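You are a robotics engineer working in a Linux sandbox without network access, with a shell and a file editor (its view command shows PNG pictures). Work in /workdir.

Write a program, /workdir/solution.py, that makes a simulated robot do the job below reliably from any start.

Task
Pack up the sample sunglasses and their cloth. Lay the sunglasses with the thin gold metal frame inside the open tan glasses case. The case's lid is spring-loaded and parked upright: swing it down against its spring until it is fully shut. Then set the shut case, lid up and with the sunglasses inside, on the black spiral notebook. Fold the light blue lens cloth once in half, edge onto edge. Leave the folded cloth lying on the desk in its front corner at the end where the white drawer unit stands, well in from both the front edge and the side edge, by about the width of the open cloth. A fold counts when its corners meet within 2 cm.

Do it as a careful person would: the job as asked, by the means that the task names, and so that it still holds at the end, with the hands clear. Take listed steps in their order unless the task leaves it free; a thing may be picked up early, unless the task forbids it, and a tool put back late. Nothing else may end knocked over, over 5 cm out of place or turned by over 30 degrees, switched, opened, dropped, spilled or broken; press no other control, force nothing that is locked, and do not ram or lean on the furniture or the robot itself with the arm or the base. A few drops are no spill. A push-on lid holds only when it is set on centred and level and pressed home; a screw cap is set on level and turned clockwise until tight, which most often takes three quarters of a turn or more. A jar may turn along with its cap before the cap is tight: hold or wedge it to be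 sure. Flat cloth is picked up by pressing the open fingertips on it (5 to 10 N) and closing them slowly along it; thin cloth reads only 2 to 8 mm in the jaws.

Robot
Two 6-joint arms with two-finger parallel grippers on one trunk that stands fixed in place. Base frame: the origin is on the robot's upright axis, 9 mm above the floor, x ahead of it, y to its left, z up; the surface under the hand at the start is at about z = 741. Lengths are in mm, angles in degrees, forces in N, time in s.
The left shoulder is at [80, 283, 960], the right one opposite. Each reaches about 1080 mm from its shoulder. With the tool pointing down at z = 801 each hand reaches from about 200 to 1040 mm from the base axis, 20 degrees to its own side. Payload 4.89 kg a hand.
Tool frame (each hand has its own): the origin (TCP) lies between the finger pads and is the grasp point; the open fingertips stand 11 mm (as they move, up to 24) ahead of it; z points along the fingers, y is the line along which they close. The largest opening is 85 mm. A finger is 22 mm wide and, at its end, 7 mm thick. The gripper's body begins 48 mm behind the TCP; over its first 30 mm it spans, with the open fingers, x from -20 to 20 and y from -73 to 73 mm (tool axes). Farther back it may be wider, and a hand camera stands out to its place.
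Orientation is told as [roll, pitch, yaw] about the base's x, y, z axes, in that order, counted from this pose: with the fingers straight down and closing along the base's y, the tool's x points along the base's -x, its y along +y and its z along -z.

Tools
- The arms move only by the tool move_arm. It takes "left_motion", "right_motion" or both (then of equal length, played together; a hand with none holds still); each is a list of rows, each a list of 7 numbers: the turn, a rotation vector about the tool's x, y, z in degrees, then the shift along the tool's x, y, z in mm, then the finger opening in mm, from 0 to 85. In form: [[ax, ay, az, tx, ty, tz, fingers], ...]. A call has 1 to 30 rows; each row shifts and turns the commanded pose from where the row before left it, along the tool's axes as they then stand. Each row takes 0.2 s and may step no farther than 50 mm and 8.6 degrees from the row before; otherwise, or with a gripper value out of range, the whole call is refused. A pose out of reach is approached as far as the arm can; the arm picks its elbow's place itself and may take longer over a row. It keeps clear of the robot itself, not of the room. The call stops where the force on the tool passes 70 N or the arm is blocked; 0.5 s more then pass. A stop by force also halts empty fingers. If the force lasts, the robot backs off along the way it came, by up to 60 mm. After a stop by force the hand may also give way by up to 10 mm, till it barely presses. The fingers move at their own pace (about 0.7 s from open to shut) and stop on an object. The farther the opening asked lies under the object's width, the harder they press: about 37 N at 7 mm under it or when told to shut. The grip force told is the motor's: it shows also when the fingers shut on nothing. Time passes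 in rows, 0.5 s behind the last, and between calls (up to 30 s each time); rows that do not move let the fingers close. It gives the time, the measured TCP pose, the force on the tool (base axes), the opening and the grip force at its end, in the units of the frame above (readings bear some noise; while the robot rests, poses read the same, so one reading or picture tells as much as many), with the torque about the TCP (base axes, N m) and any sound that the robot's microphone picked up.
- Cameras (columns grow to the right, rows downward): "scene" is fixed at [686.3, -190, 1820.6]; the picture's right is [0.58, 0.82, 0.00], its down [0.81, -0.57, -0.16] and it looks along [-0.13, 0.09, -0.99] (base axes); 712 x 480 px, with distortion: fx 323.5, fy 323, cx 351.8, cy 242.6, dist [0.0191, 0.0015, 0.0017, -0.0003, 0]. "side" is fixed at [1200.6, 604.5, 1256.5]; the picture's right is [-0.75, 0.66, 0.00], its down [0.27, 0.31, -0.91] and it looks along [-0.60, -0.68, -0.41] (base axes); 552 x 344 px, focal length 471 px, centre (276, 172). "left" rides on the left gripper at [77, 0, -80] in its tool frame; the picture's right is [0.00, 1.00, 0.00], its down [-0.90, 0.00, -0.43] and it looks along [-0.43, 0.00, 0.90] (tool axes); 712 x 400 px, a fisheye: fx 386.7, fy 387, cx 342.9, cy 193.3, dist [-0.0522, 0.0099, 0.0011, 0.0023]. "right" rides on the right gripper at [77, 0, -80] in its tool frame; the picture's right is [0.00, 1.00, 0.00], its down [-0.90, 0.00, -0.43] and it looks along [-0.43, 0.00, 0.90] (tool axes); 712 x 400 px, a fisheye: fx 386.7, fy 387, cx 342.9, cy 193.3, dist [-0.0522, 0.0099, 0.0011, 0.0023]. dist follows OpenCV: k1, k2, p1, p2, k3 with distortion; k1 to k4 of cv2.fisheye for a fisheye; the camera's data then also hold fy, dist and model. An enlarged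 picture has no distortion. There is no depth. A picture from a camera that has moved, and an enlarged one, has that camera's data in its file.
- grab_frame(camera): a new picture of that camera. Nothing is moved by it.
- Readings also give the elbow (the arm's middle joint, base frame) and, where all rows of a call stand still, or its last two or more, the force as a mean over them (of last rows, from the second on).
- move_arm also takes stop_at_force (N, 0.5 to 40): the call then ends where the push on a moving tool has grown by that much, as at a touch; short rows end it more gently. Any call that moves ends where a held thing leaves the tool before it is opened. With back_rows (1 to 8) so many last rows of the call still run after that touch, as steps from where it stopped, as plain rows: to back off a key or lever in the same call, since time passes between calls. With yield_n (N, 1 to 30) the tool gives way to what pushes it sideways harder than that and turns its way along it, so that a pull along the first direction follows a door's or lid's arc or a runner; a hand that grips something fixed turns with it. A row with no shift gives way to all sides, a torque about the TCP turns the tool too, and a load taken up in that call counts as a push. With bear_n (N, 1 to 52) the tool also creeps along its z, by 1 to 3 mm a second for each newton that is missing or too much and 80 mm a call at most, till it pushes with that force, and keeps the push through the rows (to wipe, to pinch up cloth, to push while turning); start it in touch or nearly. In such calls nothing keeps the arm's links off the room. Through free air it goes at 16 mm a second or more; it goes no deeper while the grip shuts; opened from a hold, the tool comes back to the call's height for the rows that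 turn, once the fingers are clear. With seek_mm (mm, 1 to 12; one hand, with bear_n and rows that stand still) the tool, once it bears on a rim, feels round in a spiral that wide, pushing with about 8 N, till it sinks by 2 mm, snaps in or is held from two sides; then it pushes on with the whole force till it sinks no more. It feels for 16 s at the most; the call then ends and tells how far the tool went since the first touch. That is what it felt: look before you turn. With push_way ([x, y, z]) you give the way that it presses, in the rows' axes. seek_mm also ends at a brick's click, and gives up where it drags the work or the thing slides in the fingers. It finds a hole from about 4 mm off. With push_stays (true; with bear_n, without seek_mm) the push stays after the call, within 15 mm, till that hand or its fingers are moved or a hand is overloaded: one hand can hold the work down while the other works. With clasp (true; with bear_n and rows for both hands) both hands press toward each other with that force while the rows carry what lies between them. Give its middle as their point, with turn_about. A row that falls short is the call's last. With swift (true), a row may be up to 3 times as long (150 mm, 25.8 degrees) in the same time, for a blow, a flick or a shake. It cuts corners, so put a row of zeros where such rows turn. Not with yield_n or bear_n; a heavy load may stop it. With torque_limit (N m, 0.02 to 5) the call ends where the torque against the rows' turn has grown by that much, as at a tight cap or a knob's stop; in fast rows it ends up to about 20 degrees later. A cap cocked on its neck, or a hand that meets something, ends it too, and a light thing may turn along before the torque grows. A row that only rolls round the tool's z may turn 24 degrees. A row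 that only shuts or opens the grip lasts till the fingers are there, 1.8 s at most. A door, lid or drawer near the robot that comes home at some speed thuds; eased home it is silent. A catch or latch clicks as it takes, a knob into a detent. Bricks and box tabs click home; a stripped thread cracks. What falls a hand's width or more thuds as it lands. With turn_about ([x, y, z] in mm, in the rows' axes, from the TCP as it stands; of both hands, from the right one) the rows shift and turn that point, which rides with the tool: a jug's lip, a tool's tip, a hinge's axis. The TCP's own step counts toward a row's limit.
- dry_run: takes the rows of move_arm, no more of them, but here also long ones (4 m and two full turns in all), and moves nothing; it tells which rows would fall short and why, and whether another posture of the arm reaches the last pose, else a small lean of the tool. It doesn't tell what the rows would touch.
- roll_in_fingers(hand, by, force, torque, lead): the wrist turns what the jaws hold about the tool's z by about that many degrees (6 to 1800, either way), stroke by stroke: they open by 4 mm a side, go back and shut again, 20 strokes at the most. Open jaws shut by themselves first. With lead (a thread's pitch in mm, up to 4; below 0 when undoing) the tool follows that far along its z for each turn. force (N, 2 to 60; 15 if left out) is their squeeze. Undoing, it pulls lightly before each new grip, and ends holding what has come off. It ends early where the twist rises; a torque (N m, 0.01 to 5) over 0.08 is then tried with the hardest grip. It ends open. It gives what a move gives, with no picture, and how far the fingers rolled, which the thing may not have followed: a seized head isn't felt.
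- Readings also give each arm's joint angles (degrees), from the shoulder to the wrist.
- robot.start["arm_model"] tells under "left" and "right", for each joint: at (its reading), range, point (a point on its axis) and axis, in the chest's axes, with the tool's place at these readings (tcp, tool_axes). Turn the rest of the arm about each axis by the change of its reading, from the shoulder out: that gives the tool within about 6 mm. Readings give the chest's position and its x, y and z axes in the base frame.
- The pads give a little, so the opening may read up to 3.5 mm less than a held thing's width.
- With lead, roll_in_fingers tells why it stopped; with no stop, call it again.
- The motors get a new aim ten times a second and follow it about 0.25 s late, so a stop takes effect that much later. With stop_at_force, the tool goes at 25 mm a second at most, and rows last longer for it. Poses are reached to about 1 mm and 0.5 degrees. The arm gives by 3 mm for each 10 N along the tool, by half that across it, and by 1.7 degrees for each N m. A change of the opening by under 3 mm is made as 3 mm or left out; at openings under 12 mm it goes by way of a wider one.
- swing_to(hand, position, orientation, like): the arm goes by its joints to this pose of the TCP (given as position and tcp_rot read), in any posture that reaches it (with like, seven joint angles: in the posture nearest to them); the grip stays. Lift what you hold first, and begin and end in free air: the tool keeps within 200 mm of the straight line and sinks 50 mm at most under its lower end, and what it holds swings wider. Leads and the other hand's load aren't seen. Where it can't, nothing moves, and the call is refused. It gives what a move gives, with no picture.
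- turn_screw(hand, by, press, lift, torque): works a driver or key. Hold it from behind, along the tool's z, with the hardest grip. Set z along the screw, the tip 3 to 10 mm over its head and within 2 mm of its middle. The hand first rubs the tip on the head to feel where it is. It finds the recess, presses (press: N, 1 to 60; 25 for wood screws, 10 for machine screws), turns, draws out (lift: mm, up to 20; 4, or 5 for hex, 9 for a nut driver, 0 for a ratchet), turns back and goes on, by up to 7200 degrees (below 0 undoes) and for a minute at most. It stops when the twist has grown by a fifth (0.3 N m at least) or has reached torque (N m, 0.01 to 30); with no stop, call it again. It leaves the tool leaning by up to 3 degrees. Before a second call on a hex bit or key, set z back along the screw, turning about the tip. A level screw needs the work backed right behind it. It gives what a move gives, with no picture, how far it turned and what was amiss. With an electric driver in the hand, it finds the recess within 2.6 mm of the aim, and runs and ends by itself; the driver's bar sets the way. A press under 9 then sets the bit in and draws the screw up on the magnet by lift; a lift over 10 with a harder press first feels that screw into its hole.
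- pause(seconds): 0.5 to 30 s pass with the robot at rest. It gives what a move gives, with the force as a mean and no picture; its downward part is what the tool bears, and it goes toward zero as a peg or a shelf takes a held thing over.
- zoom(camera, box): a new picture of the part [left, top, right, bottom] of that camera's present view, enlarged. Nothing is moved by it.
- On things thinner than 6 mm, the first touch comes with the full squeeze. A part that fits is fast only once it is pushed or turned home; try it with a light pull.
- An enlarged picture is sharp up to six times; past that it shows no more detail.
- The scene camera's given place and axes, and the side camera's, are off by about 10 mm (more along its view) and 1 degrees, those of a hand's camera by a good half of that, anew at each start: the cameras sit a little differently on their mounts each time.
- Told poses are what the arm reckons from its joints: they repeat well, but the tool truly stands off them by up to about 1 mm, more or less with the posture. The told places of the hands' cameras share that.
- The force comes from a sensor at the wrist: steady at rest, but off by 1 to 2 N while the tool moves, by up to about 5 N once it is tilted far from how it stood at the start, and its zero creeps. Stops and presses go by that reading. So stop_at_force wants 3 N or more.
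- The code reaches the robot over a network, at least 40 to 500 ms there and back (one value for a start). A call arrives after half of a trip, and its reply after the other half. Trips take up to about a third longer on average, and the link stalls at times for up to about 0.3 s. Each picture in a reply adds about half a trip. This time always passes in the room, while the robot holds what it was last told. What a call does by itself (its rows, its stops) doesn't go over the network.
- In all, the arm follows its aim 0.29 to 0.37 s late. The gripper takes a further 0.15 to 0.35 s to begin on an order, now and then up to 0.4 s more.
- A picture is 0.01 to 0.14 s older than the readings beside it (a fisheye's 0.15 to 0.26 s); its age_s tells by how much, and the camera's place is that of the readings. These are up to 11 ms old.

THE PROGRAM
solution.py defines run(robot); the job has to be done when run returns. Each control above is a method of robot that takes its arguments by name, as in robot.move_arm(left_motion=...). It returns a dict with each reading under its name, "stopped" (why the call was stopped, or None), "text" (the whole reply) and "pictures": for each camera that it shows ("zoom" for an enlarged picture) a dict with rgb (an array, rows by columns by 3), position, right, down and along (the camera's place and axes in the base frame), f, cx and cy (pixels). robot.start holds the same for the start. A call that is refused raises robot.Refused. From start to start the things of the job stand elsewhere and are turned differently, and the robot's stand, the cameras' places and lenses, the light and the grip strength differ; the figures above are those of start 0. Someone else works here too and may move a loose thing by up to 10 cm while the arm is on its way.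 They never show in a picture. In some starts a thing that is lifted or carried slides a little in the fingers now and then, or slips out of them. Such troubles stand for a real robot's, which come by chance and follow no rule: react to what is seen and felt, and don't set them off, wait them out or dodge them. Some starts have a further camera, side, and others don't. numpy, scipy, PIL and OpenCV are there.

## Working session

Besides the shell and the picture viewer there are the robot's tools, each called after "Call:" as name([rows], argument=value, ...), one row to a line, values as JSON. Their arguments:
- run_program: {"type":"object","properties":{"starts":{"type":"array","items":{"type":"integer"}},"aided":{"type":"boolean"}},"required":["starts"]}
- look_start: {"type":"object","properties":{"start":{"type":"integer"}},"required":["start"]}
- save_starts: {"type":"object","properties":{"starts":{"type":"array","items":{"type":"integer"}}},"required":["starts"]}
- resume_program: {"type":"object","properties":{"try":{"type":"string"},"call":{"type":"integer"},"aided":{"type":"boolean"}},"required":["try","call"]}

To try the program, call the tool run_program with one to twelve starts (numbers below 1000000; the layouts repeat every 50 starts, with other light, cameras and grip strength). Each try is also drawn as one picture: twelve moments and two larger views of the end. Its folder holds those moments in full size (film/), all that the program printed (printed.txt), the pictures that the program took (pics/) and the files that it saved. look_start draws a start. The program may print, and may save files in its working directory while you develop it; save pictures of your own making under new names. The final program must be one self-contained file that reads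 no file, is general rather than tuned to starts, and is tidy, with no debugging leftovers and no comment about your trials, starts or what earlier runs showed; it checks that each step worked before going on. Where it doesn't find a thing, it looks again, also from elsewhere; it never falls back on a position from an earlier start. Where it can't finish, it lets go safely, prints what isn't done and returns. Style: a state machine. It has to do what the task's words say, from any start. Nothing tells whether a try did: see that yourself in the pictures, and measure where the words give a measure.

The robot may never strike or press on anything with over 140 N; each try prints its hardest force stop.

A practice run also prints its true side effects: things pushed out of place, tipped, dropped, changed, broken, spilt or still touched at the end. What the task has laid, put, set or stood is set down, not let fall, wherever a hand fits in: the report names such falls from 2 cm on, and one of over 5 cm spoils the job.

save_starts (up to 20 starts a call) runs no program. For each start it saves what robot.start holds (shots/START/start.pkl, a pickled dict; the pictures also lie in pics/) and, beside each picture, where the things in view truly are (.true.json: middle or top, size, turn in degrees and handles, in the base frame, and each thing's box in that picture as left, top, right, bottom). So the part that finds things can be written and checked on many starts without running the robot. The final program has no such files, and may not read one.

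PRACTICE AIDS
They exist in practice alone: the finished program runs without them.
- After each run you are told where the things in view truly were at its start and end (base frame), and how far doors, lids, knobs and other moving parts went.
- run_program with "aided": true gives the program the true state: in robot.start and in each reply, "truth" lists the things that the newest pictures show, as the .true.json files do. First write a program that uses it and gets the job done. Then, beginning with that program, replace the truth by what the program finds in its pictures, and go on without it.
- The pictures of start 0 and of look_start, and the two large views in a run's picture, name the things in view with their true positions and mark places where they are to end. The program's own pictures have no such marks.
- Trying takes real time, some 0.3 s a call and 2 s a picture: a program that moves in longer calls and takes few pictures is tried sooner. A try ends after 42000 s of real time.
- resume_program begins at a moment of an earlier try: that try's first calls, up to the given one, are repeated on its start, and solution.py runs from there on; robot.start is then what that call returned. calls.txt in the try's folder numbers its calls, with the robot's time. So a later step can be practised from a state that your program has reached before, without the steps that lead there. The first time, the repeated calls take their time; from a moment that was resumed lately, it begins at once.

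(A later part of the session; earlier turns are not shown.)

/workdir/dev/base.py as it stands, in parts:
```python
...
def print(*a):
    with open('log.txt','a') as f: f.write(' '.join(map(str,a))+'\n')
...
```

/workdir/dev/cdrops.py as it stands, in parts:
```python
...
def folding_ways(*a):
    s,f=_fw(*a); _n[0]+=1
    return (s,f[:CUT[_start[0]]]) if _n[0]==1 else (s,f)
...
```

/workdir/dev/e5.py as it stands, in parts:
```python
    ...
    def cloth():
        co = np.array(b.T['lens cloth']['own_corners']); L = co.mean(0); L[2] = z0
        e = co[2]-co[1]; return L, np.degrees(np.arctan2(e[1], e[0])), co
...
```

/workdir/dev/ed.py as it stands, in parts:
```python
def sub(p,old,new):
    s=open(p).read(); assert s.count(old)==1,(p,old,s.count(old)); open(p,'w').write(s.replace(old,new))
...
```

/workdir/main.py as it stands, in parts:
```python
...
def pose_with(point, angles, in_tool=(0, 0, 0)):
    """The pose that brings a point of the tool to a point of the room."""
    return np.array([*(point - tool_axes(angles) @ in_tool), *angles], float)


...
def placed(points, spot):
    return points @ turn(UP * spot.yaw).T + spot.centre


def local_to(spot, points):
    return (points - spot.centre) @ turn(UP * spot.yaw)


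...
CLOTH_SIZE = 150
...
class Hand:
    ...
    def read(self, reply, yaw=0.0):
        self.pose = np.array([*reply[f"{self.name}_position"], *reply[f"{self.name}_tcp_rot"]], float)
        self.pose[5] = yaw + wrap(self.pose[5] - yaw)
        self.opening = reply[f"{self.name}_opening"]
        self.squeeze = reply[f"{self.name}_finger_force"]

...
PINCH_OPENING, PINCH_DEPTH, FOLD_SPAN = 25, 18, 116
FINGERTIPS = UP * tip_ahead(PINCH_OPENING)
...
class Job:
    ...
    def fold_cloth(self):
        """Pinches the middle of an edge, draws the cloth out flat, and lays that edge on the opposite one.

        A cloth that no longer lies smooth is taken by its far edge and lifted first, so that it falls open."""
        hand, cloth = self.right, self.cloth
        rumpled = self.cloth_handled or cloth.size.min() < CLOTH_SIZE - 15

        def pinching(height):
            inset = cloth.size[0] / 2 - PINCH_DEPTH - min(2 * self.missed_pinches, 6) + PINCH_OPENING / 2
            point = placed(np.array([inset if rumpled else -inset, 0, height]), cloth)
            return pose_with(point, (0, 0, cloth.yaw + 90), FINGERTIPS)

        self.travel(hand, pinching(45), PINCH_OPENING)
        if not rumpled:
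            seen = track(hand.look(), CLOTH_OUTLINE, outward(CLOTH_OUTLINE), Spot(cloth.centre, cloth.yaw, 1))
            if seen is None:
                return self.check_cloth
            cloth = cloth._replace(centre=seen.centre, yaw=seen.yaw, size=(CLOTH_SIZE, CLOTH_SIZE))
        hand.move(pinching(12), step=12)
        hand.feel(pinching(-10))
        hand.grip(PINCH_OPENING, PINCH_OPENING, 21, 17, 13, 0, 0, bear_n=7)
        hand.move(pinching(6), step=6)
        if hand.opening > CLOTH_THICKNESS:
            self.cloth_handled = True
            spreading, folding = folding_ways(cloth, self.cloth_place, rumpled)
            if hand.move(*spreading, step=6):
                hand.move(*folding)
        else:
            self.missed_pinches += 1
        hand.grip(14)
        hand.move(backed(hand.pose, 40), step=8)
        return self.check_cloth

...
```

```bash
cd /workdir && for f in dev/build.sh dev/hooks.py dev/pos.py dev/cdrops.py dev/d2.py dev/cl.sh dev/ed.py dev/mkresume.py dev/rep.py dev/last.sh dev/mont.py; do echo "--- $f"; cat $f; done; ls runs | tail -20
```

```text
--- dev/build.sh
cd /workdir
python3 - <<'PY'
import glob
fs=sorted(glob.glob('src/*'))
s=''
for f in fs:
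    t=open(f).read()
    s+= t if (not s or f.endswith('.txt')) else ('\n' if s.rstrip().endswith('"""') and len(s)<3000 else '\n\n')+t
open('main.py','w').write(s)
PY
cat main.py "$@" > solution.py; python3 -m py_compile solution.py
--- dev/hooks.py


# ---- dev hooks ----
import pickle, json, functools, time, builtins
np.set_printoptions(precision=1, suppress=True, linewidth=250)
_T = {}; _meta = []; _prev = {}; _state = ['start']; _clock=[0]
def _log(*a):
    with open('log.txt', 'a') as f: f.write(' '.join(map(str, a)) + '\n')
class _Spy:
    def __init__(s, r): s.r = r; s.start = r.start; s.Refused = r.Refused; s.note(r.start)
    def note(s, rep):
        _clock[0] = rep.get('clock', _clock[0])
        for t in rep.get('truth') or []: _T[t['name']] = t
        snd = [v for k, v in rep.items() if 'sound' in k or 'hear' in k]
        if snd: _log('      SOUND', snd, 'click' in rep['text'])
        for n, t in _T.items():
            if n in ('gold sunglasses', 'tan glasses case', 'notebook', 'lens cloth', 'eraser', 'caliper', 'tan case lid'):
                c = np.array(t['centre'])
                if n in _prev and np.abs(c - _prev[n]).max() > 2: _log('      MOVED', n, _prev[n], c, t.get('yaw'), t.get('tilt'), t.get('now', ''))
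                if n not in _prev or np.abs(c - _prev[n]).max() > 2: _prev[n] = c
        return rep
    def __getattr__(s, k):
        def call(**kw):
            rep = getattr(s.r, k)(**kw)
            if k == 'move_arm':
                h = 'left' if 'left_motion' in kw else 'right'
                _log(f"  {rep['clock']:.1f}", h[0], rep[h+'_position'], rep[h+'_tcp_rot'], 'F', rep[h+'_contact_force'], 'open', rep[h+'_opening'], rep[h+'_finger_force'], {a: b for a, b in kw.items() if 'motion' not in a} or '', (rep['stopped'] or '')[:70])
            if k == 'dry_run' and 'short' in rep['text']: _log('   dry', rep['text'][:150])
            return s.note(rep)
        return call
_look = Hand.look
def _look2(s):
    v = _look(s)
    _meta.append(dict(tag=_state[0], hand=s.name, pos=s.pose[:3], rot=s.pose[3:], opening=s.opening, mount=s.mount, desk=_job[0].desk, truth=json.loads(json.dumps(_T, default=lambda a: a.tolist())), cam={k: x for k, x in v.picture.items() if k != 'rgb'}))
    pickle.dump(_meta, open('meta.pkl', 'wb')); _log('   pic', len(_meta)-1)
    return v
Hand.look = _look2
_N = {'gold sunglasses': ('gold sunglasses', 0), 'open case': ('tan glasses case', 0), 'shut case': ('tan glasses case', 0), 'notebook': ('notebook', 90)}
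def _err(name, s):
    if s is None: return 'None'
    t = _T.get(_N.get(name, [0])[0]); e = ''
    if t:
        tr = Spot(np.array(t['centre']), t['yaw'] + _N[name][1], 0); e = 'err %s' % np.append(local_to(tr, s.centre)[:2], wrap(s.yaw - tr.yaw, 180))
    return '%s %.1f score %.2f %s' % (s.centre, s.yaw, s.score, e)
_find = find; _depth = [0]
def find(view, shape, near, reach):
    _depth[0] += 1; s = _find(view, shape, near, reach); _depth[0] -= 1; _log('   find', shape.name, _err(shape.name, s)); return s
_fit = fit_outline
def fit_outline(view, p, n, spot, c):
    s = _fit(view, p, n, spot, c)
    if not _depth[0]: _log('   fit', len(p), 'moved', local_to(spot, s.centre)[:2], '%.1f' % wrap(s.yaw - spot.yaw), 'score %.2f' % s.score)
    return s
_cal = calibrate
def calibrate(*a):
    r = _cal(*a); _log('   cal', r, 'true z', _T.get('notebook', {}).get('foot_top_z')); return r
_fc = find_cloth
def _cloth_truth():
    t = _T.get('lens cloth')
    if not t: return ''
    c = np.array(t['own_corners']); return 'TRUE gaps %s %s top %.0f' % (c[0]-c[3], c[1]-c[2], t['top_z']-c[:,2].min())
def find_cloth(*a):
    c = _fc(*a); _log('   cloth', c and (c.centre, round(c.yaw,1), c.size, round(len(c.points)/c.size.prod(),2)), _cloth_truth()); return c
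_fd = find_desk_corner
def find_desk_corner(*a):
    c = _fd(*a); t = _T.get('desk right corner'); _log('   corner', c, t and c and (local_to(c, np.array(t.get('centre', t.get('top')))), t['yaw']+90)); return c
_job = [None]
def _run(self):
    _job[0] = self
    state, visits = _first(self), Counter()
    while state:
        visits[state] += 1; _state[0] = state.__name__; _log('STATE', state.__name__, 'desk %.1f' % self.desk, self.lid, self.hold if state.__name__ == 'lay_glasses' else '')
        if visits[state] > self.VISITS: raise Stuck(f"no progress at '{state.__name__}'")
        try: state = state()
        except Stuck as e: _log('STUCK', e); raise
        state = _redirect(self, state)
    _log('END', _clock[0], dict(Counter({k.__name__: v for k, v in visits.items()})))
def _redirect(job, state): return state
Job.run = _run
_main = run
def run(robot): _main(_Spy(robot))
_lay = Job.lay_glasses
def _inhand(job, name, h):
    t = _T.get(name)
    if t: _log('      INHAND', name, into_tool(h.pose, np.array(t['centre'])), '%.0f' % wrap(t['yaw'] - h.pose[5], 180), t.get('tilt'))
_holds = Hand.holds
def _holds2(s, w):
    r = _holds(s, w)
    _inhand(_job[0], 'gold sunglasses' if w is GLASSES_WIDTH else 'tan glasses case', s)
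    return r
Hand.holds = _holds2

def _first(job): return job.survey
_fg = find_gold_frame
def find_gold_frame(*a):
    f = _fg(*a); t = _T.get('gold sunglasses')
    _log('   frame', f and (_err('gold sunglasses', Spot(f.centre, f.yaw, 0)), f.size, _job[0].case and np.abs(local_to(_job[0].case, f.points)[:, :2]).max(0)), t and (t.get('tilt'), t['foot_top_z'])); return f
--- dev/pos.py
POS={0: [583.0, 359.7, 1043.0], 1: [482.9, 493.8, 1088.1], 2: [539.9, 349.8, 1044.6], 3: [670.2, 378.6, 1059.2], 4: [577.4, 350.0, 1043.6], 5: [537.3, 468.5, 1024.6], 6: [525.9, 506.5, 1073.1], 7: [646.5, 372.5, 1029.1], 8: [497.3, 376.6, 1003.0], 9: [607.1, 398.0, 994.6], 10: [598.3, 384.4, 1020.4], 11: [193.1, 793.1, 1028.9], 12: [546.2, 367.5, 1032.9], 13: [636.8, 473.7, 1078.4], 14: [535.6, 581.5, 1070.8], 15: [619.7, 277.9, 1015.4], 16: [612.0, 474.5, 1068.4], 17: [506.0, 392.9, 1060.0], 18: [686.6, 365.1, 1050.0], 19: [483.8, 282.8, 1091.3], 20: [556.5, 531.9, 1026.9], 21: [545.3, 392.5, 1035.1], 22: [604.6, 497.0, 1057.0], 23: [654.0, 441.2, 983.0], 24: [547.6, 495.4, 985.6], 25: [515.9, 349.2, 1068.8], 26: [482.3, 362.1, 1063.8], 27: [662.3, 308.4, 1019.8], 28: [568.0, 334.4, 1067.3], 29: [556.8, 526.4, 1078.5], 30: [603.9, 416.7, 992.0], 31: [704.3, 355.7, 1000.2], 32: [575.4, 387.2, 990.6], 33: [564.9, 404.8, 1014.9], 34: [456.0, 414.1, 1025.5], 35: [614.9, 440.6, 1076.4], 36: [480.3, 470.5, 1028.3], 37: [613.5, 266.9, 1066.0], 38: [508.5, 319.5, 1089.0], 39: [568.5, 433.3, 1088.2]}
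--- dev/cdrops.py
_n=[0]; _start=[None]
def _first(job):
    _start[0]=min(POS,key=lambda s:np.abs(np.array(POS[s])-job.left.pose[:3]).sum()); return job.survey
def _redirect(job,state):
    if state==job.check_open_case: job.park(job.left); return job.find_corner
    if state==job.check_shut_case: return None
    return state
_fw=folding_ways
def folding_ways(*a):
    s,f=_fw(*a); _n[0]+=1
    return (s,f[:CUT[_start[0]]]) if _n[0]==1 else (s,f)
Job.VISITS=6
--- dev/d2.py
CUT=dict(zip([2,3,4,5,6,7],[2,6,9,12,15,18]))
--- dev/cl.sh
cd /workdir; for d in runs/$1_*; do echo "== $d"; grep "TRUE\|bear_n': 7\|STUCK\|held thing" $d/log.txt | tail -n +3 | sed 's/np.float64//g; s/array//g; s/.*open \([0-9. ]*\){.bear.*/pinch \1/; s/.*held thing.*/SLIP/; s/   cloth ((\[[^]]*\]),//' | cut -c1-110; done
--- dev/ed.py
def sub(p,old,new):
    s=open(p).read(); assert s.count(old)==1,(p,old,s.count(old)); open(p,'w').write(s.replace(old,new))
def cut(p,a,b,new):
    s=open(p).read(); i=s.index(a); j=s.index(b,i); open(p,'w').write(s[:i]+new+s[j:])
G,F,M,P,J,C=['/workdir/src/'+n for n in ('10_geometry.py','20_finding.py','30_motion.py','40_planning.py','50_job.py','60_cloth.py.txt')]
--- dev/mkresume.py
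# usage: mkresume.py run state [extra python]  -> dev/xr.py
import sys,pickle,numpy as np
meta=pickle.load(open(f'/workdir/runs/{sys.argv[1]}/meta.pkl','rb'))
import re
cal=re.findall(r'cal \(array\((\[.*?\])\)',open(f'/workdir/runs/{sys.argv[1]}/log.txt').read())
L=[m for m in meta if m['hand']=='left'][-1]; R=[m for m in meta if m['hand']=='right'][-1]
rm=R['mount'].tolist() if R['mount'].any() else eval(cal[-1] if len(cal)>2 else cal[0])
T=[m for m in meta if m['tag']!='survey'][0]['truth']
keep={k:T[k] for k in ('gold sunglasses','tan glasses case','notebook')}
open('/workdir/dev/xr.py','w').write(f'''
def _first(job):
    for k,v in {keep!r}.items(): _T.setdefault(k,v)
    job.left.mount=np.array({L['mount'].tolist()}); job.right.mount=np.array({rm}); job.desk={float(L['desk'])}; job.desk_felt=True
    sp=lambda n,a=0: Spot(job.on_desk(_T[n]['centre']),_T[n]['yaw']+a,1)
    job.glasses,job.case,job.notebook,job.lid=sp('gold sunglasses'),sp('tan glasses case'),sp('notebook',90),100
    job.hold=Hold(0,0,0,1,1)
    {sys.argv[3] if len(sys.argv)>3 else ''}
    return job.{sys.argv[2]}
''')
--- dev/rep.py
import sys,glob,re
for r in sorted(glob.glob('/workdir/runs/%s_*'%sys.argv[1]),key=lambda r:int(r.split('start')[-1])):
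    L=open(r+'/log.txt').read().splitlines()
    st=[l.split()[1] for l in L if l.startswith('STATE')]
    nom='survey check_open_case take_glasses lay_glasses free_left_hand check_open_case shut_lid check_shut_case take_case set_case release_case check_shut_case find_corner check_cloth fold_cloth check_cloth check_corners check_shut_case'.split()
    g=[l[l.index('TRUE'):] for l in L if 'TRUE gaps' in l]
    print(r.split('/')[-1],L[-1][:60].split('{')[0],'nominal' if st==nom else ' '.join(st), g[-1] if g else '', 'SLIP'*sum('held thing' in l for l in L))
--- dev/last.sh
cd /workdir; d=$(ls -d runs/* | tail -1); echo $d; grep -v "   pic" $d/log.txt | sed 's/np.float64//g' | cut -c1-${1:-170}
--- dev/mont.py
import sys
from PIL import Image, ImageDraw
def mont(files, out, cols=3, w=640):
    ims=[Image.open(f).convert('RGB') if isinstance(f,str) else Image.fromarray(f) for f in files]
    ims=[m.resize((w,int(m.height*w/m.width)),Image.LANCZOS) for m in ims]
    h=max(m.height for m in ims); rows=(len(ims)+cols-1)//cols
    W=Image.new('RGB',(w*cols,h*rows))
    for i,m in enumerate(ims):
        if isinstance(files[i],str): ImageDraw.Draw(m).text((3,3),'/'.join(files[i].split('/')[-3:]),fill=(255,255,0))
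        W.paste(m,(w*(i%cols),h*(i//cols)))
    W.save(out)
if __name__=='__main__':
    mont(sys.argv[3:], '/workdir/dev/m.png', int(sys.argv[1]), int(sys.argv[2]))
024_start30
024_start31
024_start32
024_start33
024_start35
024_start37
024_start38
024_start39
025_start29
026_start1
027_start29
028_start29
029_start29
030_start29
031_start2
031_start3
031_start4
031_start5
031_start6
031_start7
```

```bash
cd /workdir && bash dev/cl.sh 031; ls runs/031_start5 runs/031_start5/pics; grep -n "STATE\|pic\|cloth" runs/031_start5/log.txt | cut -c1-160 | head -40
```

```text
== runs/031_start2
pinch 1.6 6.3 
 (3.9), ([149.9, 148.7]), (0.93)) TRUE gaps [-146.  -14.   16.] [-148.   -7.   13.] top 16
 (4.1), ([148.6, 148.7]), (0.94)) TRUE gaps [-146.  -14.   16.] [-148.   -7.   13.] top 16
 (4.0), ([147. , 149.1]), (0.95)) TRUE gaps [-146.  -14.   16.] [-148.   -7.   13.] top 16
 (4.1), ([148.6, 148.7]), (0.94)) TRUE gaps [-146.  -14.   16.] [-148.   -7.   13.] top 16
pinch 1.6 6.8 
 (3.2), ([ 74.2, 153.4]), (0.84)) TRUE gaps [-54.   5.   1.] [-45.  -2.   0.] top 17
pinch 1.6 36.2 
 (-6.8), ([ 73.2, 151.2]), (0.81)) TRUE gaps [-49.  21.   1.] [-50.   1.   0.] top 19
pinch 0.0 28.7 
 (-4.7), ([ 77.2, 150. ]), (0.8)) TRUE gaps [-53.  19.   1.] [-54.   0. -11.] top 15
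pinch 0.0 25.6 
== runs/031_start3
pinch 1.7 39.6 
 (-3.2), ([150.6, 149.2]), (0.93)) TRUE gaps [-145.    5.   18.] [-146.   13.   16.] top 18
 (-3.4), ([148.8, 149.3]), (0.95)) TRUE gaps [-145.    5.   18.] [-146.   13.   16.] top 18
 (-3.5), ([147.4, 149.7]), (0.95)) TRUE gaps [-145.    5.   18.] [-146.   13.   16.] top 18
 (-3.5), ([148.7, 149.3]), (0.95)) TRUE gaps [-145.    5.   18.] [-146.   13.   16.] top 18
pinch 1.7 40.0 
 (-8.6), ([ 72.8, 153.8]), (0.87)) TRUE gaps [-64.  14.   2.] [-68.   7.   2.] top 18
 (-9.6), ([ 82.6, 156.8]), (0.89)) TRUE gaps [-64.  14.   2.] [-68.   7.   2.] top 18
== runs/031_start4
pinch 1.6 28.8 
 (-4.2), ([149.7, 149.1]), (0.93)) TRUE gaps [-148.    8.   14.] [-146.   16.   15.] top 15
 (-4.2), ([149.4, 149.2]), (0.95)) TRUE gaps [-148.    8.   14.] [-146.   16.   15.] top 15
 (-4.3), ([147.8, 149. ]), (0.95)) TRUE gaps [-148.    9.   14.] [-146.   15.   15.] top 15
 (-4.3), ([149.4, 148.9]), (0.95)) TRUE gaps [-148.    9.   14.] [-146.   15.   15.] top 15
pinch 1.6 29.4 
 (0.0), ([ 95., 154.]), (0.77)) TRUE gaps [-97.  14.  14.] [-79.   6.  13.] top 18
pinch 0.0 22.5 
 (0.0), ([ 95., 155.]), (0.78)) TRUE gaps [-98.  11.  13.] [-78.   7.  10.] top 24
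pinch 0.0 23.1 
 (-0.8), ([ 97.3, 157.6]), (0.74)) TRUE gaps [-100.   20.   13.] [-79.  11.   9.] top 23
pinch 0.0 21.8 
== runs/031_start5
pinch 1.5 42.9 
 (7.0), ([106.7, 153.9]), (0.95)) TRUE gaps [-67. -10.   0.] [-65.  -4.   0.] top 13
pinch 1.5 42.5 
 (1.3), ([ 61.3, 156.3]), (0.81)) TRUE gaps [-63.   6.  -4.] [-64.  -6.   4.] top 20
pinch 1.5 43.4 
 (0.0), ([ 75., 163.]), (0.79)) TRUE gaps [-64.  42.   3.] [-57. -43.  11.] top 35
pinch 2.0 11.1 
 (-1.3), ([ 86.3, 151.8]), (0.85)) TRUE gaps [-72.  40.   6.] [-63. -42.   4.] top 27
pinch 2.0 7.3 
 (6.3), ([ 78.3, 150.2]), (0.83)) TRUE gaps [-73.  32.  13.] [-45. -48.  -4.] top 25
pinch 1.5 42.8 
== runs/031_start6
pinch 2.0 4.1 
 (6.0), ([ 76.7, 152.5]), (0.96)) TRUE gaps [-4. -5.  0.] [-10.   0.   0.] top 10
 (6.8), ([ 72. , 154.8]), (0.94)) TRUE gaps [-4. -5.  0.] [-10.   0.   0.] top 10
== runs/031_start7
pinch 1.6 42.8 
 (0.9), ([ 74.3, 149.3]), (0.98)) TRUE gaps [ 0. -2.  0.] [1. 4. 0.] top 9
 (2.4), ([ 74.6, 150.7]), (0.94)) TRUE gaps [ 0. -2.  0.] [1. 4. 0.] top 9
runs/031_start5:
calls.txt
film
film.png
log.txt
meta.pkl
pics
printed.txt
solution.py

runs/031_start5/pics:
000_left.json
000_left.png
000_right.json
000_right.png
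000_scene.json
000_scene.png
000_side.json
000_side.png
002_right.json
002_right.png
005_right.json
005_right.png
007_right.json
007_right.png
011_left.json
011_left.png
014_left.json
014_left.png
016_left.json
016_left.png
017_left.json
017_left.png
022_right.json
022_right.png
024_right.json
024_right.png
027_right.json
027_right.png
041_right.json
041_right.png
063_right.json
063_right.png
082_right.json
082_right.png
101_right.json
101_right.png
120_right.json
120_right.png
1:STATE survey desk 750.0 None 
3:   pic 0
5:   pic 1
7:   pic 2
11:   pic 3
13:   pic 4
15:   pic 5
17:   pic 6
22:STATE find_corner desk 753.4 None 
24:   pic 7
26:   cloth (array([ 479.2, -116. ,  753.4]), np.float64(8.2), array([148.7, 148.6]), np.float64(0.98)) TRUE gaps [-149.  -21.    0.] [-149.  -21.    0.] top 0
27:STATE check_cloth desk 753.4 None 
29:   pic 8
30:   cloth (array([ 479.2, -116.2,  753.4]), np.float64(8.4), array([149.4, 149.5]), np.float64(0.98)) TRUE gaps [-149.  -21.    0.] [-149.  -21.    0.] top 0
31:STATE fold_cloth desk 753.4 None 
33:   pic 9
38:      MOVED lens cloth [ 480. -116.  755.] [ 470. -118.  756.] None None 
41:      MOVED lens cloth [ 470. -118.  756.] [ 436. -123.  757.] None None 
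43:      MOVED lens cloth [ 436. -123.  757.] [ 457. -120.  774.] None None 
45:      MOVED lens cloth [ 457. -120.  774.] [ 448. -121.  758.] None None 
47:STATE check_cloth desk 753.4 None 
50:   pic 10
51:   cloth (array([ 455.6, -119.9,  753.4]), np.float64(7.0), array([106.7, 153.9]), np.float64(0.95)) TRUE gaps [-67. -10.   0.] [-65.  -4.   0.] top 13
52:STATE fold_cloth desk 753.4 None 
57:      MOVED lens cloth [ 448. -121.  758.] [ 458. -120.  759.] None None 
60:      MOVED lens cloth [ 458. -120.  759.] [ 437. -124.  859.] None None 
62:      MOVED lens cloth [ 437. -124.  859.] [ 533. -112.  827.] None None 
64:      MOVED lens cloth [ 533. -112.  827.] [ 457. -119.  761.] None None 
66:      MOVED lens cloth [ 457. -119.  761.] [ 424. -124.  761.] None None 
68:      MOVED lens cloth [ 424. -124.  761.] [ 476. -115.  763.] None None 
71:STATE check_cloth desk 753.4 None 
74:   pic 11
75:   cloth (array([ 479.1, -115.1,  753.4]), np.float64(1.3), array([ 61.3, 156.3]), np.float64(0.81)) TRUE gaps [-63.   6.  -4.] [-64.  -6.   4.] top 20
76:STATE fold_cloth desk 753.4 None 
81:      MOVED lens cloth [ 476. -115.  763.] [ 487. -115.  761.] None None 
84:      MOVED lens cloth [ 487. -115.  761.] [ 441. -112.  856.] None None 
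86:      MOVED lens cloth [ 441. -112.  856.] [ 537. -110.  826.] None None 
88:      MOVED lens cloth [ 537. -110.  826.] [ 453. -116.  762.] None None 
90:      MOVED lens cloth [ 453. -116.  762.] [ 421. -116.  762.] None None 
92:      MOVED lens cloth [ 421. -116.  762.] [ 465. -111.  767.] None None 
```

```bash
cd /workdir && ls runs/031_start2/pics | grep right.png; python3 - <<'E'
from PIL import Image
import glob
ims=[]
for r in (2,5):
    fs=sorted(glob.glob(f'runs/031_start{r}/pics/*_right.png'))[5:]
    print(fs)
    for f in fs[:8]:
        ims.append(Image.open(f).convert('RGB').crop((190,20,510,280)))
W=Image.new('RGB',(320*4,260*4))
for i,m in enumerate(ims): W.paste(m,(320*(i%4),260*(i//4)))
W.save('dev/m.png')
E
```

```text
000_right.png
002_right.png
005_right.png
007_right.png
022_right.png
024_right.png
027_right.png
041_right.png
043_right.png
052_right.png
054_right.png
074_right.png
093_right.png
105_right.png
['runs/031_start2/pics/024_right.png', 'runs/031_start2/pics/027_right.png', 'runs/031_start2/pics/041_right.png', 'runs/031_start2/pics/043_right.png', 'runs/031_start2/pics/052_right.png', 'runs/031_start2/pics/054_right.png', 'runs/031_start2/pics/074_right.png', 'runs/031_start2/pics/093_right.png', 'runs/031_start2/pics/105_right.png']
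['runs/031_start5/pics/024_right.png', 'runs/031_start5/pics/027_right.png', 'runs/031_start5/pics/041_right.png', 'runs/031_start5/pics/063_right.png', 'runs/031_start5/pics/082_right.png', 'runs/031_start5/pics/101_right.png', 'runs/031_start5/pics/120_right.png']
```

View /workdir/dev/m.png

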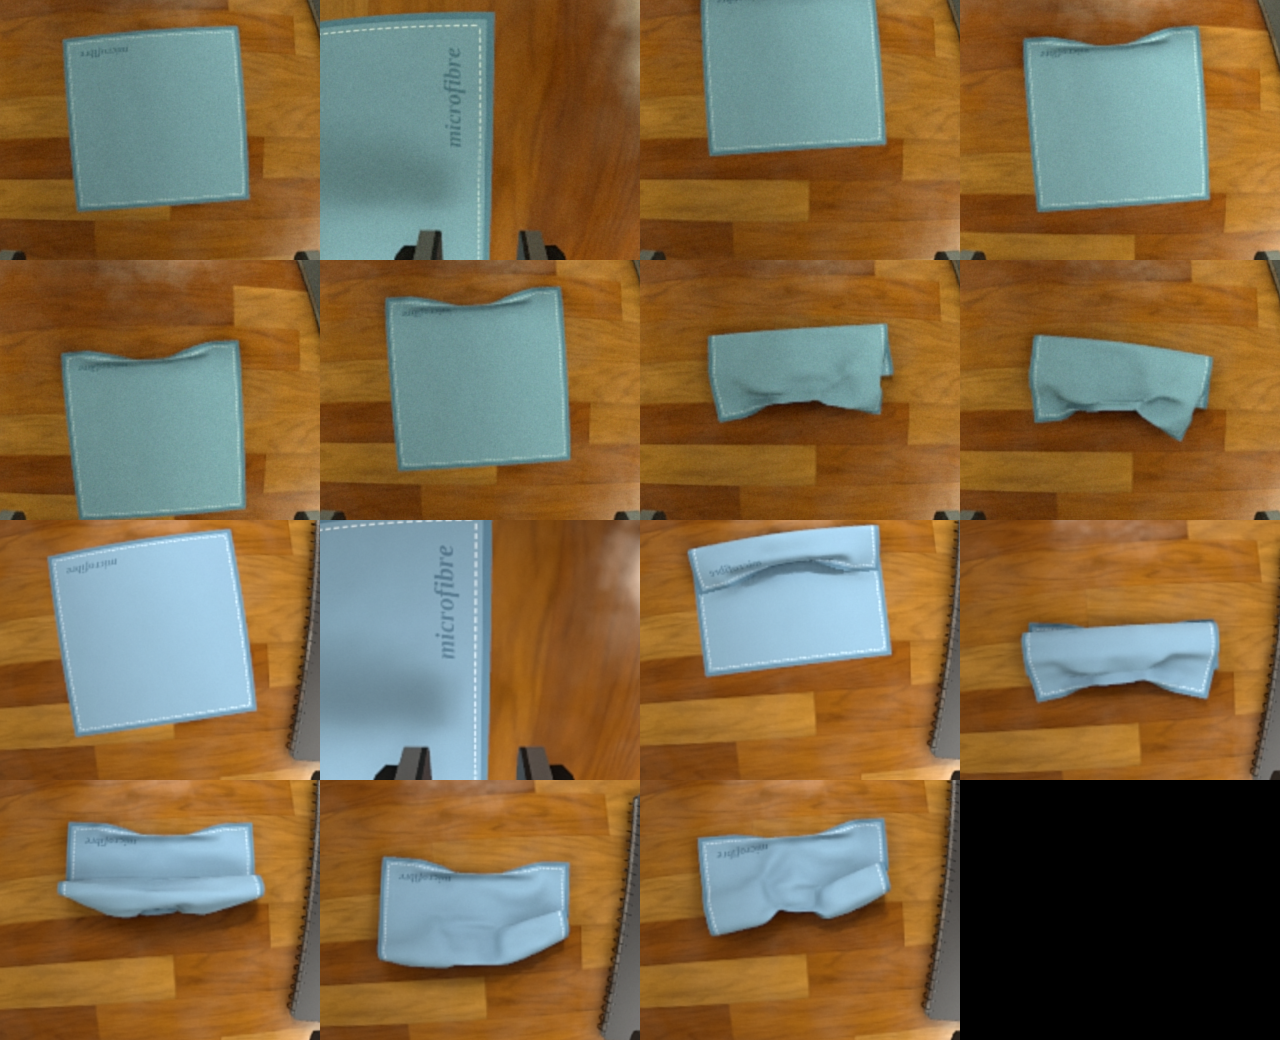

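```bash
cd /workdir && python3 - <<'E'
exec(open('dev/ed.py').read())
s=open(P).read(); i=s.index('def folding_ways')
open(P,'w').write(s[:i]+'''def folding_ways(cloth, place, lifted, span):
    """For a pinched edge: the way that draws the cloth out flat, and the arc that then folds it over near a place."""
    start = local_to(cloth, place)[0] - 0.67 * CLOTH_SIZE

    def pose(x, z, roll=0, yaw=90):
        return pose_with(placed(np.array([x, 0, z]), cloth), (roll, 0, cloth.yaw + yaw), FINGERTIPS)

    spreading = [pose(cloth.size[0] / 2 - 30, 100, yaw=-90), pose(cloth.size[0] / 2 - 40, 175, yaw=-90),
                 pose(start + 175, 175), pose(start + 175, 150), pose(start + 40, 6)]
    folding = [pose(start + span * (1 - np.cos(angle)) / 2, 1 + 55 * np.sin(angle) + 3.8 * angle, min(45, 17.2 * angle))
               for angle in np.linspace(0.2, np.pi, 22)]
    return spreading * int(lifted) + [pose(start, 6)], folding
''')
sub(C,"rumpled = self.cloth_handled or cloth.size.min() < CLOTH_SIZE - 15","""rumpled = cloth.size.min() < CLOTH_SIZE - 15
        curled = self.cloth_handled and not rumpled""")
sub(C,"(0, 0, cloth.yaw + 90), FINGERTIPS)","(0, 0, cloth.yaw + (-90 if rumpled else 90)), FINGERTIPS)")
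sub(C,"        if not rumpled:\n","        if not (rumpled or curled):\n")
sub(C,"self.cloth_place, rumpled)","self.cloth_place, rumpled, FOLD_SPAN - 11 * curled)")
E
echo "CUT=dict(zip([2,3,4,5,6,7],[2,6,9,12,11,13]))" > dev/d2.py; sed -i 's/Job.VISITS=6/Job.VISITS=4/' dev/cdrops.py; bash dev/build.sh dev/hooks.py dev/pos.py dev/cdrops.py dev/d2.py
```

```text
(no output)
```

Call:
run_program(starts=[2,3,4,5,6,7], aided=true)

```text
start 2: the program ran to its end; ended at 131 s after 57 calls; force stops 0; side effects: none; picture: runs/032_start2/film.png
truly, at the start (base frame, mm): gold sunglasses middle [448.0, 403.0, 762.0], turned -69.0 degrees; tan case top [521.0, 231.0, 748.0], turned -135.0 degrees; tan case lid middle [564.0, 188.0, 804.0], turned to 100.0 degrees (shut 0.0, open 100.0); tan glasses case middle [521.0, 231.0, 757.0], turned -135.0 degrees; notebook middle [384.0, 25.0, 752.0], turned -74.0 degrees; lens cloth middle [471.0, -199.0, 746.0], its own corners [[391.0, -129.0, 746.0], [402.0, -279.0, 746.0], [552.0, -268.0, 746.0], [541.0, -119.0, 746.0]], 100% lying open; desk right corner top [471.0, -204.0, 746.0], turned -90.0 degrees; eraser middle [671.0, -28.0, 752.0], turned -20.0 degrees; caliper slide middle [668.0, -135.0, 749.0], slid to 0.0 (shut 0.0, open 150.0); gold sunglasses outer arm middle [465.0, 396.0, 748.0], turned to 1.2 degrees (shut 0.0, open 86.0); gold sunglasses inner arm middle [454.0, 419.0, 753.0], turned to -0.0 degrees (shut 0.0, open 86.0); caliper middle [665.0, -202.0, 748.0], turned -90.0 degrees; black felt pen cap middle [727.0, 120.0, 752.0], turned -120.0 degrees; ruler roller middle [846.0, 224.0, 755.0], turned to 0.1 degrees (shut 0.0, open 360.0); rolling ruler middle [864.0,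 234.0, 756.0], turned -60.0 degrees
truly, at the end (base frame, mm): gold sunglasses middle [448.0, 403.0, 762.0], turned -69.0 degrees; tan case top [521.0, 231.0, 748.0], turned -135.0 degrees; tan case lid middle [564.0, 188.0, 804.0], turned to 100.0 degrees (shut 0.0, open 100.0); tan glasses case middle [521.0, 231.0, 757.0], turned -135.0 degrees; notebook middle [384.0, 25.0, 752.0], turned -74.0 degrees; lens cloth middle [456.0, -205.0, 748.0], its own corners [[485.0, -130.0, 746.0], [499.0, -271.0, 746.0], [500.0, -275.0, 746.0], [485.0, -126.0, 746.0]], 53% lying open; desk right corner top [471.0, -204.0, 746.0], turned -90.0 degrees; gold sunglasses inner arm middle [454.0, 419.0, 753.0], turned to -0.0 degrees (shut 0.0, open 86.0); gold sunglasses outer arm middle [465.0, 396.0, 748.0], turned to 1.2 degrees (shut 0.0, open 86.0); caliper middle [665.0, -202.0, 748.0], turned -90.0 degrees; caliper slide middle [668.0, -135.0, 749.0], slid to 0.0 (shut 0.0, open 150.0)
truly, parts that move: tan case lid turns from 0 (shut) to 100 (open) degrees: 100 at the start, 100 to 100 on the way, 100 at the end; caliper slide slides from 0 (shut) to 150 (open) mm: 0 at the start, 0 to 0 on the way, 0 at the end; gold sunglasses outer arm turns from 0 (shut) to 86 (open) degrees: 1.2 at the start, 1.2 to 1.2 on the way, 1.2 at the end; gold sunglasses inner arm turns from 0 (shut) to 86 (open) degrees: -0 at the start, -0 to -0 on the way, -0 at the end; ruler roller turns from 0 (shut) to 360 (open) degrees: 0.1 at the start, 0.1 to 0.1 on the way, 0.1 at the end

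start 3: the program ran to its end; ended at 128 s after 57 calls; force stops 0; side effects: none; picture: runs/032_start3/film.png
truly, at the start (base frame, mm): gold sunglasses middle [347.0, 315.0, 770.0], turned -122.0 degrees; tan case top [541.0, 215.0, 756.0], turned -141.0 degrees; tan case lid middle [580.0, 168.0, 812.0], turned to 100.0 degrees (shut 0.0, open 100.0); tan glasses case middle [541.0, 215.0, 765.0], turned -141.0 degrees; notebook middle [452.0, -24.0, 760.0], turned 74.0 degrees; lens cloth middle [446.0, -207.0, 754.0], its own corners [[374.0, -129.0, 754.0], [369.0, -279.0, 754.0], [519.0, -285.0, 754.0], [524.0, -135.0, 754.0]], 100% lying open; desk right corner top [446.0, -212.0, 754.0], turned -96.0 degrees; caliper middle [639.0, -231.0, 756.0], turned -96.0 degrees; caliper slide middle [648.0, -164.0, 757.0], slid to 0.0 (shut 0.0, open 150.0); eraser middle [663.0, -59.0, 760.0], turned -26.0 degrees; black felt pen middle [914.0, 411.0, 759.0], turned -55.0 degrees; ruler roller middle [864.0, 174.0, 763.0], turned to 0.1 degrees (shut 0.0, open 360.0); rolling ruler middle [883.0, 182.0, 764.0], turned -67.0 degrees; sunglasses sketch middle [912.0, 514.0, 754.0], its own corners [[743.0, 564.0, 754.0], [821.0, 363.0, 754.0], [1081.0, 464.0, 754.0], [1003.0, 666.0, 754.0]], 100% lying open; black felt pen cap middle [734.0, 82.0, 760.0], turned -126.0 degrees; gold sunglasses inner arm middle [363.0, 320.0, 761.0], turned to -0.0 degrees (shut 0.0, open 86.0)
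truly, at the end (base frame, mm): gold sunglasses middle [347.0, 315.0, 770.0], turned -122.0 degrees; tan case top [541.0, 215.0, 756.0], turned -141.0 degrees; tan case lid middle [580.0, 168.0, 812.0], turned to 100.0 degrees (shut 0.0, open 100.0); tan glasses case middle [541.0, 215.0, 765.0], turned -141.0 degrees; notebook middle [452.0, -24.0, 760.0], turned 74.0 degrees; lens cloth middle [434.0, -212.0, 756.0], its own corners [[473.0, -144.0, 754.0], [466.0, -282.0, 760.0], [467.0, -289.0, 754.0], [474.0, -139.0, 754.0]], 52% lying open; desk right corner top [446.0, -212.0, 754.0], turned -96.0 degrees; gold sunglasses inner arm middle [363.0, 320.0, 761.0], turned to -0.0 degrees (shut 0.0, open 86.0); gold sunglasses outer arm middle [352.0, 298.0, 756.0], turned to 1.2 degrees (shut 0.0, open 86.0); caliper middle [639.0, -231.0, 756.0], turned -96.0 degrees; caliper slide middle [648.0, -164.0, 757.0], slid to 0.0 (shut 0.0, open 150.0)
truly, parts that move: tan case lid turns from 0 (shut) to 100 (open) degrees: 100 at the start, 100 to 100 on the way, 100 at the end; caliper slide slides from 0 (shut) to 150 (open) mm: 0 at the start, 0 to 0 on the way, 0 at the end; ruler roller turns from 0 (shut) to 360 (open) degrees: 0.1 at the start, 0.1 to 0.1 on the way, 0.1 at the end; gold sunglasses inner arm turns from 0 (shut) to 86 (open) degrees: -0 at the start, -0 to -0 on the way, -0 at the end; gold sunglasses outer arm turns from 0 (shut) to 86 (open) degrees: 1.2 at the start, 1.2 to 1.2 on the way, 1.2 at the end

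start 4: the program ran to its end; ended at 115 s after 57 calls; force stops 0; side effects: none; picture: runs/032_start4/film.png
truly, at the start (base frame, mm): gold sunglasses middle [406.0, 319.0, 774.0], turned -48.0 degrees; tan case top [580.0, 247.0, 760.0], turned -145.0 degrees; tan case lid middle [615.0, 196.0, 816.0], turned to 100.0 degrees (shut 0.0, open 100.0); tan glasses case middle [580.0, 247.0, 768.0], turned -145.0 degrees; notebook middle [468.0, 22.0, 764.0], turned 168.0 degrees; lens cloth middle [474.0, -221.0, 758.0], its own corners [[403.0, -143.0, 758.0], [396.0, -293.0, 758.0], [546.0, -299.0, 758.0], [552.0, -150.0, 758.0]], 100% lying open; desk right corner top [474.0, -226.0, 757.0], turned -97.0 degrees; gold sunglasses outer arm middle [424.0, 319.0, 760.0], turned to 1.2 degrees (shut 0.0, open 86.0); gold sunglasses inner arm middle [405.0, 336.0, 765.0], turned to -0.0 degrees (shut 0.0, open 86.0); eraser middle [692.0, -75.0, 764.0], turned -27.0 degrees; caliper slide middle [677.0, -180.0, 761.0], slid to 0.0 (shut 0.0, open 150.0); caliper middle [667.0, -247.0, 760.0], turned -97.0 degrees; black felt pen cap middle [764.0, 66.0, 764.0], turned -127.0 degrees
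truly, at the end (base frame, mm): gold sunglasses middle [406.0, 319.0, 774.0], turned -48.0 degrees; tan case top [580.0, 247.0, 760.0], turned -145.0 degrees; tan case lid middle [615.0, 196.0, 816.0], turned to 100.0 degrees (shut 0.0, open 100.0); tan glasses case middle [580.0, 247.0, 768.0], turned -145.0 degrees; notebook middle [468.0, 22.0, 764.0], turned 168.0 degrees; lens cloth middle [469.0, -223.0, 763.0], its own corners [[501.0, -157.0, 758.0], [489.0, -279.0, 781.0], [511.0, -301.0, 758.0], [519.0, -151.0, 758.0]], 57% lying open; desk right corner top [474.0, -226.0, 757.0], turned -97.0 degrees; gold sunglasses inner arm middle [405.0, 336.0, 765.0], turned to -0.0 degrees (shut 0.0, open 86.0); gold sunglasses outer arm middle [424.0, 319.0, 760.0], turned to 1.2 degrees (shut 0.0, open 86.0); caliper middle [667.0, -247.0, 760.0], turned -97.0 degrees; caliper slide middle [677.0, -180.0, 761.0], slid to 0.0 (shut 0.0, open 150.0)
truly, parts that move: tan case lid turns from 0 (shut) to 100 (open) degrees: 100 at the start, 100 to 100 on the way, 100 at the end; gold sunglasses outer arm turns from 0 (shut) to 86 (open) degrees: 1.2 at the start, 1.2 to 1.2 on the way, 1.2 at the end; gold sunglasses inner arm turns from 0 (shut) to 86 (open) degrees: -0 at the start, -0 to -0 on the way, -0 at the end; caliper slide slides from 0 (shut) to 150 (open) mm: 0 at the start, 0 to 0 on the way, 0 at the end

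start 5: the program ran to its end; ended at 199 s after 71 calls; force stops 0; side effects: none; picture: runs/032_start5/film.png
truly, at the start (base frame, mm): gold sunglasses middle [439.0, 495.0, 771.0], turned 161.0 degrees; tan case top [448.0, 345.0, 757.0], turned -130.0 degrees; tan case lid middle [495.0, 306.0, 813.0], turned to 100.0 degrees (shut 0.0, open 100.0); tan glasses case middle [448.0, 345.0, 765.0], turned -130.0 degrees; notebook middle [489.0, 83.0, 761.0], turned 83.0 degrees; lens cloth middle [480.0, -116.0, 755.0], its own corners [[395.0, -53.0, 755.0], [416.0, -201.0, 755.0], [565.0, -180.0, 755.0], [544.0, -32.0, 755.0]], 100% lying open; desk right corner top [480.0, -121.0, 754.0], turned -86.0 degrees; gold sunglasses inner arm middle [448.0, 480.0, 762.0], turned to -0.0 degrees (shut 0.0, open 86.0); gold sunglasses outer arm middle [424.0, 486.0, 757.0], turned to 1.2 degrees (shut 0.0, open 86.0); caliper slide middle [672.0, -39.0, 758.0], slid to 0.0 (shut 0.0, open 150.0); eraser middle [667.0, 67.0, 761.0], turned -16.0 degrees; caliper middle [674.0, -107.0, 757.0], turned -86.0 degrees; black felt pen cap middle [712.0, 219.0, 761.0], turned -116.0 degrees; black felt pen middle [832.0, 575.0, 760.0], turned -44.0 degrees; ruler roller middle [824.0, 332.0, 763.0], turned to 0.1 degrees (shut 0.0, open 360.0); rolling ruler middle [841.0, 343.0, 765.0], turned -56.0 degrees
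truly, at the end (base frame, mm): gold sunglasses middle [439.0, 495.0, 771.0], turned 161.0 degrees; tan case top [448.0, 345.0, 757.0], turned -130.0 degrees; tan case lid middle [495.0, 306.0, 813.0], turned to 100.0 degrees (shut 0.0, open 100.0); tan glasses case middle [448.0, 345.0, 765.0], turned -130.0 degrees; notebook middle [489.0, 83.0, 761.0], turned 83.0 degrees; lens cloth middle [499.0, -112.0, 766.0], its own corners [[500.0, -48.0, 791.0], [507.0, -171.0, 803.0], [547.0, -149.0, 775.0], [520.0, -51.0, 758.0]], 28% lying open; desk right corner top [480.0, -121.0, 754.0], turned -86.0 degrees; caliper middle [674.0, -107.0, 757.0], turned -86.0 degrees; caliper slide middle [672.0, -39.0, 758.0], slid to 0.0 (shut 0.0, open 150.0); eraser middle [667.0, 67.0, 761.0], turned -16.0 degrees; gold sunglasses inner arm middle [448.0, 480.0, 762.0], turned to -0.0 degrees (shut 0.0, open 86.0); gold sunglasses outer arm middle [424.0, 486.0, 757.0], turned to 1.2 degrees (shut 0.0, open 86.0); black felt pen cap middle [712.0, 219.0, 761.0], turned -116.0 degrees
truly, parts that move: tan case lid turns from 0 (shut) to 100 (open) degrees: 100 at the start, 100 to 100 on the way, 100 at the end; gold sunglasses inner arm turns from 0 (shut) to 86 (open) degrees: -0 at the start, -0 to -0 on the way, -0 at the end; gold sunglasses outer arm turns from 0 (shut) to 86 (open) degrees: 1.2 at the start, 1.2 to 1.2 on the way, 1.2 at the end; caliper slide slides from 0 (shut) to 150 (open) mm: 0 at the start, 0 to 0 on the way, 0 at the end; ruler roller turns from 0 (shut) to 360 (open) degrees: 0.1 at the start, 0.1 to 0.1 on the way, 0.1 at the end
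Stopped because no progress at 'check_cloth'. Not done: lay the sunglasses in the case; shut the lid; set the case on the notebook; fold the cloth and leave it in the desk's corner.

start 6: the program ran to its end; ended at 213 s after 78 calls; force stops 0; side effects: none; picture: runs/032_start6/film.png
truly, at the start (base frame, mm): gold sunglasses middle [396.0, 487.0, 758.0], turned -66.0 degrees; tan case top [507.0, 287.0, 744.0], turned -105.0 degrees; tan case lid middle [566.0, 272.0, 800.0], turned to 100.0 degrees (shut 0.0, open 100.0); tan glasses case middle [507.0, 287.0, 753.0], turned -105.0 degrees; notebook middle [528.0, 64.0, 748.0], turned 101.0 degrees; lens cloth middle [533.0, -161.0, 742.0], its own corners [[448.0, -97.0, 742.0], [469.0, -246.0, 742.0], [618.0, -224.0, 742.0], [596.0, -76.0, 742.0]], 100% lying open; desk right corner top [533.0, -166.0, 742.0], turned -86.0 degrees; eraser middle [720.0, 23.0, 748.0], turned -16.0 degrees; caliper slide middle [724.0, -83.0, 745.0], slid to 0.0 (shut 0.0, open 150.0); caliper middle [727.0, -151.0, 744.0], turned -86.0 degrees; gold sunglasses inner arm middle [401.0, 503.0, 749.0], turned to -0.0 degrees (shut 0.0, open 86.0); gold sunglasses outer arm middle [414.0, 481.0, 744.0], turned to 1.2 degrees (shut 0.0, open 86.0); black felt pen cap middle [765.0, 175.0, 748.0], turned -116.0 degrees
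truly, at the end (base frame, mm): gold sunglasses middle [396.0, 487.0, 758.0], turned -66.0 degrees; tan case top [507.0, 287.0, 744.0], turned -105.0 degrees; tan case lid middle [566.0, 272.0, 800.0], turned to 100.0 degrees (shut 0.0, open 100.0); tan glasses case middle [507.0, 287.0, 753.0], turned -105.0 degrees; notebook middle [528.0, 64.0, 748.0], turned 101.0 degrees; lens cloth middle [551.0, -171.0, 753.0], its own corners [[571.0, -225.0, 742.0], [556.0, -120.0, 768.0], [506.0, -128.0, 742.0], [600.0, -178.0, 745.0]], 37% lying open; desk right corner top [533.0, -166.0, 742.0], turned -86.0 degrees; caliper slide middle [724.0, -83.0, 745.0], slid to 0.0 (shut 0.0, open 150.0); caliper middle [727.0, -151.0, 744.0], turned -86.0 degrees; eraser middle [720.0, 23.0, 748.0], turned -16.0 degrees; gold sunglasses outer arm middle [414.0, 481.0, 744.0], turned to 1.2 degrees (shut 0.0, open 86.0); gold sunglasses inner arm middle [401.0, 503.0, 749.0], turned to -0.0 degrees (shut 0.0, open 86.0); black felt pen cap middle [765.0, 175.0, 748.0], turned -116.0 degrees
truly, parts that move: tan case lid turns from 0 (shut) to 100 (open) degrees: 100 at the start, 100 to 100 on the way, 100 at the end; caliper slide slides from 0 (shut) to 150 (open) mm: 0 at the start, 0 to 0 on the way, 0 at the end; gold sunglasses inner arm turns from 0 (shut) to 86 (open) degrees: -0 at the start, -0 to -0 on the way, -0 at the end; gold sunglasses outer arm turns from 0 (shut) to 86 (open) degrees: 1.2 at the start, 1.2 to 1.2 on the way, 1.2 at the end
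Stopped because no progress at 'check_cloth'. Not done: lay the sunglasses in the case; shut the lid; set the case on the notebook; fold the cloth and leave it in the desk's corner.

start 7: the program ran to its end; ended at 165 s after 66 calls; force stops 0; side effects: none; picture: runs/032_start7/film.png
truly, at the start (base frame, mm): gold sunglasses middle [453.0, 368.0, 758.0], turned -151.0 degrees; tan case top [559.0, 194.0, 744.0], turned -137.0 degrees; tan case lid middle [600.0, 149.0, 800.0], turned to 100.0 degrees (shut 0.0, open 100.0); tan glasses case middle [559.0, 194.0, 753.0], turned -137.0 degrees; notebook middle [409.0, -27.0, 748.0], turned 6.0 degrees; lens cloth middle [491.0, -234.0, 742.0], its own corners [[414.0, -161.0, 742.0], [419.0, -311.0, 742.0], [568.0, -307.0, 742.0], [564.0, -157.0, 742.0]], 100% lying open; desk right corner top [491.0, -239.0, 742.0], turned -92.0 degrees; caliper slide middle [690.0, -178.0, 745.0], slid to 0.0 (shut 0.0, open 150.0); caliper middle [685.0, -246.0, 744.0], turned -92.0 degrees; eraser middle [698.0, -72.0, 748.0], turned -22.0 degrees; gold sunglasses inner arm middle [470.0, 365.0, 749.0], turned to -0.0 degrees (shut 0.0, open 86.0); gold sunglasses outer arm middle [449.0, 350.0, 744.0], turned to 1.2 degrees (shut 0.0, open 86.0); black felt pen middle [918.0, 413.0, 747.0], turned -51.0 degrees; black felt pen cap middle [760.0, 74.0, 748.0], turned -122.0 degrees; sunglasses sketch middle [909.0, 516.0, 742.0], its own corners [[737.0, 555.0, 742.0], [829.0, 359.0, 742.0], [1082.0, 477.0, 742.0], [990.0, 673.0, 742.0]], 100% lying open; ruler roller middle [883.0, 173.0, 751.0], turned to 0.1 degrees (shut 0.0, open 360.0)
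truly, at the end (base frame, mm): gold sunglasses middle [453.0, 368.0, 758.0], turned -151.0 degrees; tan case top [559.0, 194.0, 744.0], turned -137.0 degrees; tan case lid middle [600.0, 149.0, 800.0], turned to 100.0 degrees (shut 0.0, open 100.0); tan glasses case middle [559.0, 194.0, 753.0], turned -137.0 degrees; notebook middle [409.0, -27.0, 748.0], turned 6.0 degrees; lens cloth middle [493.0, -233.0, 749.0], its own corners [[521.0, -302.0, 752.0], [521.0, -157.0, 752.0], [472.0, -197.0, 765.0], [534.0, -301.0, 747.0]], 42% lying open; desk right corner top [491.0, -239.0, 742.0], turned -92.0 degrees; caliper middle [685.0, -246.0, 744.0], turned -92.0 degrees; caliper slide middle [690.0, -178.0, 745.0], slid to 0.0 (shut 0.0, open 150.0); gold sunglasses inner arm middle [470.0, 365.0, 749.0], turned to -0.0 degrees (shut 0.0, open 86.0); gold sunglasses outer arm middle [449.0, 350.0, 744.0], turned to 1.2 degrees (shut 0.0, open 86.0); eraser middle [698.0, -72.0, 748.0], turned -22.0 degrees; black felt pen cap middle [760.0, 74.0, 748.0], turned -122.0 degrees
truly, parts that move: tan case lid turns from 0 (shut) to 100 (open) degrees: 100 at the start, 100 to 100 on the way, 100 at the end; caliper slide slides from 0 (shut) to 150 (open) mm: 0 at the start, 0 to 0 on the way, 0 at the end; gold sunglasses inner arm turns from 0 (shut) to 86 (open) degrees: -0 at the start, -0 to -0 on the way, -0 at the end; gold sunglasses outer arm turns from 0 (shut) to 86 (open) degrees: 1.2 at the start, 1.2 to 1.2 on the way, 1.2 at the end; ruler roller turns from 0 (shut) to 360 (open) degrees: 0.1 at the start, 0.1 to 0.1 on the way, 0.1 at the end
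Stopped because no progress at 'check_cloth'. Not done: lay the sunglasses in the case; shut the lid; set the case on the notebook; fold the cloth and leave it in the desk's corner.
```

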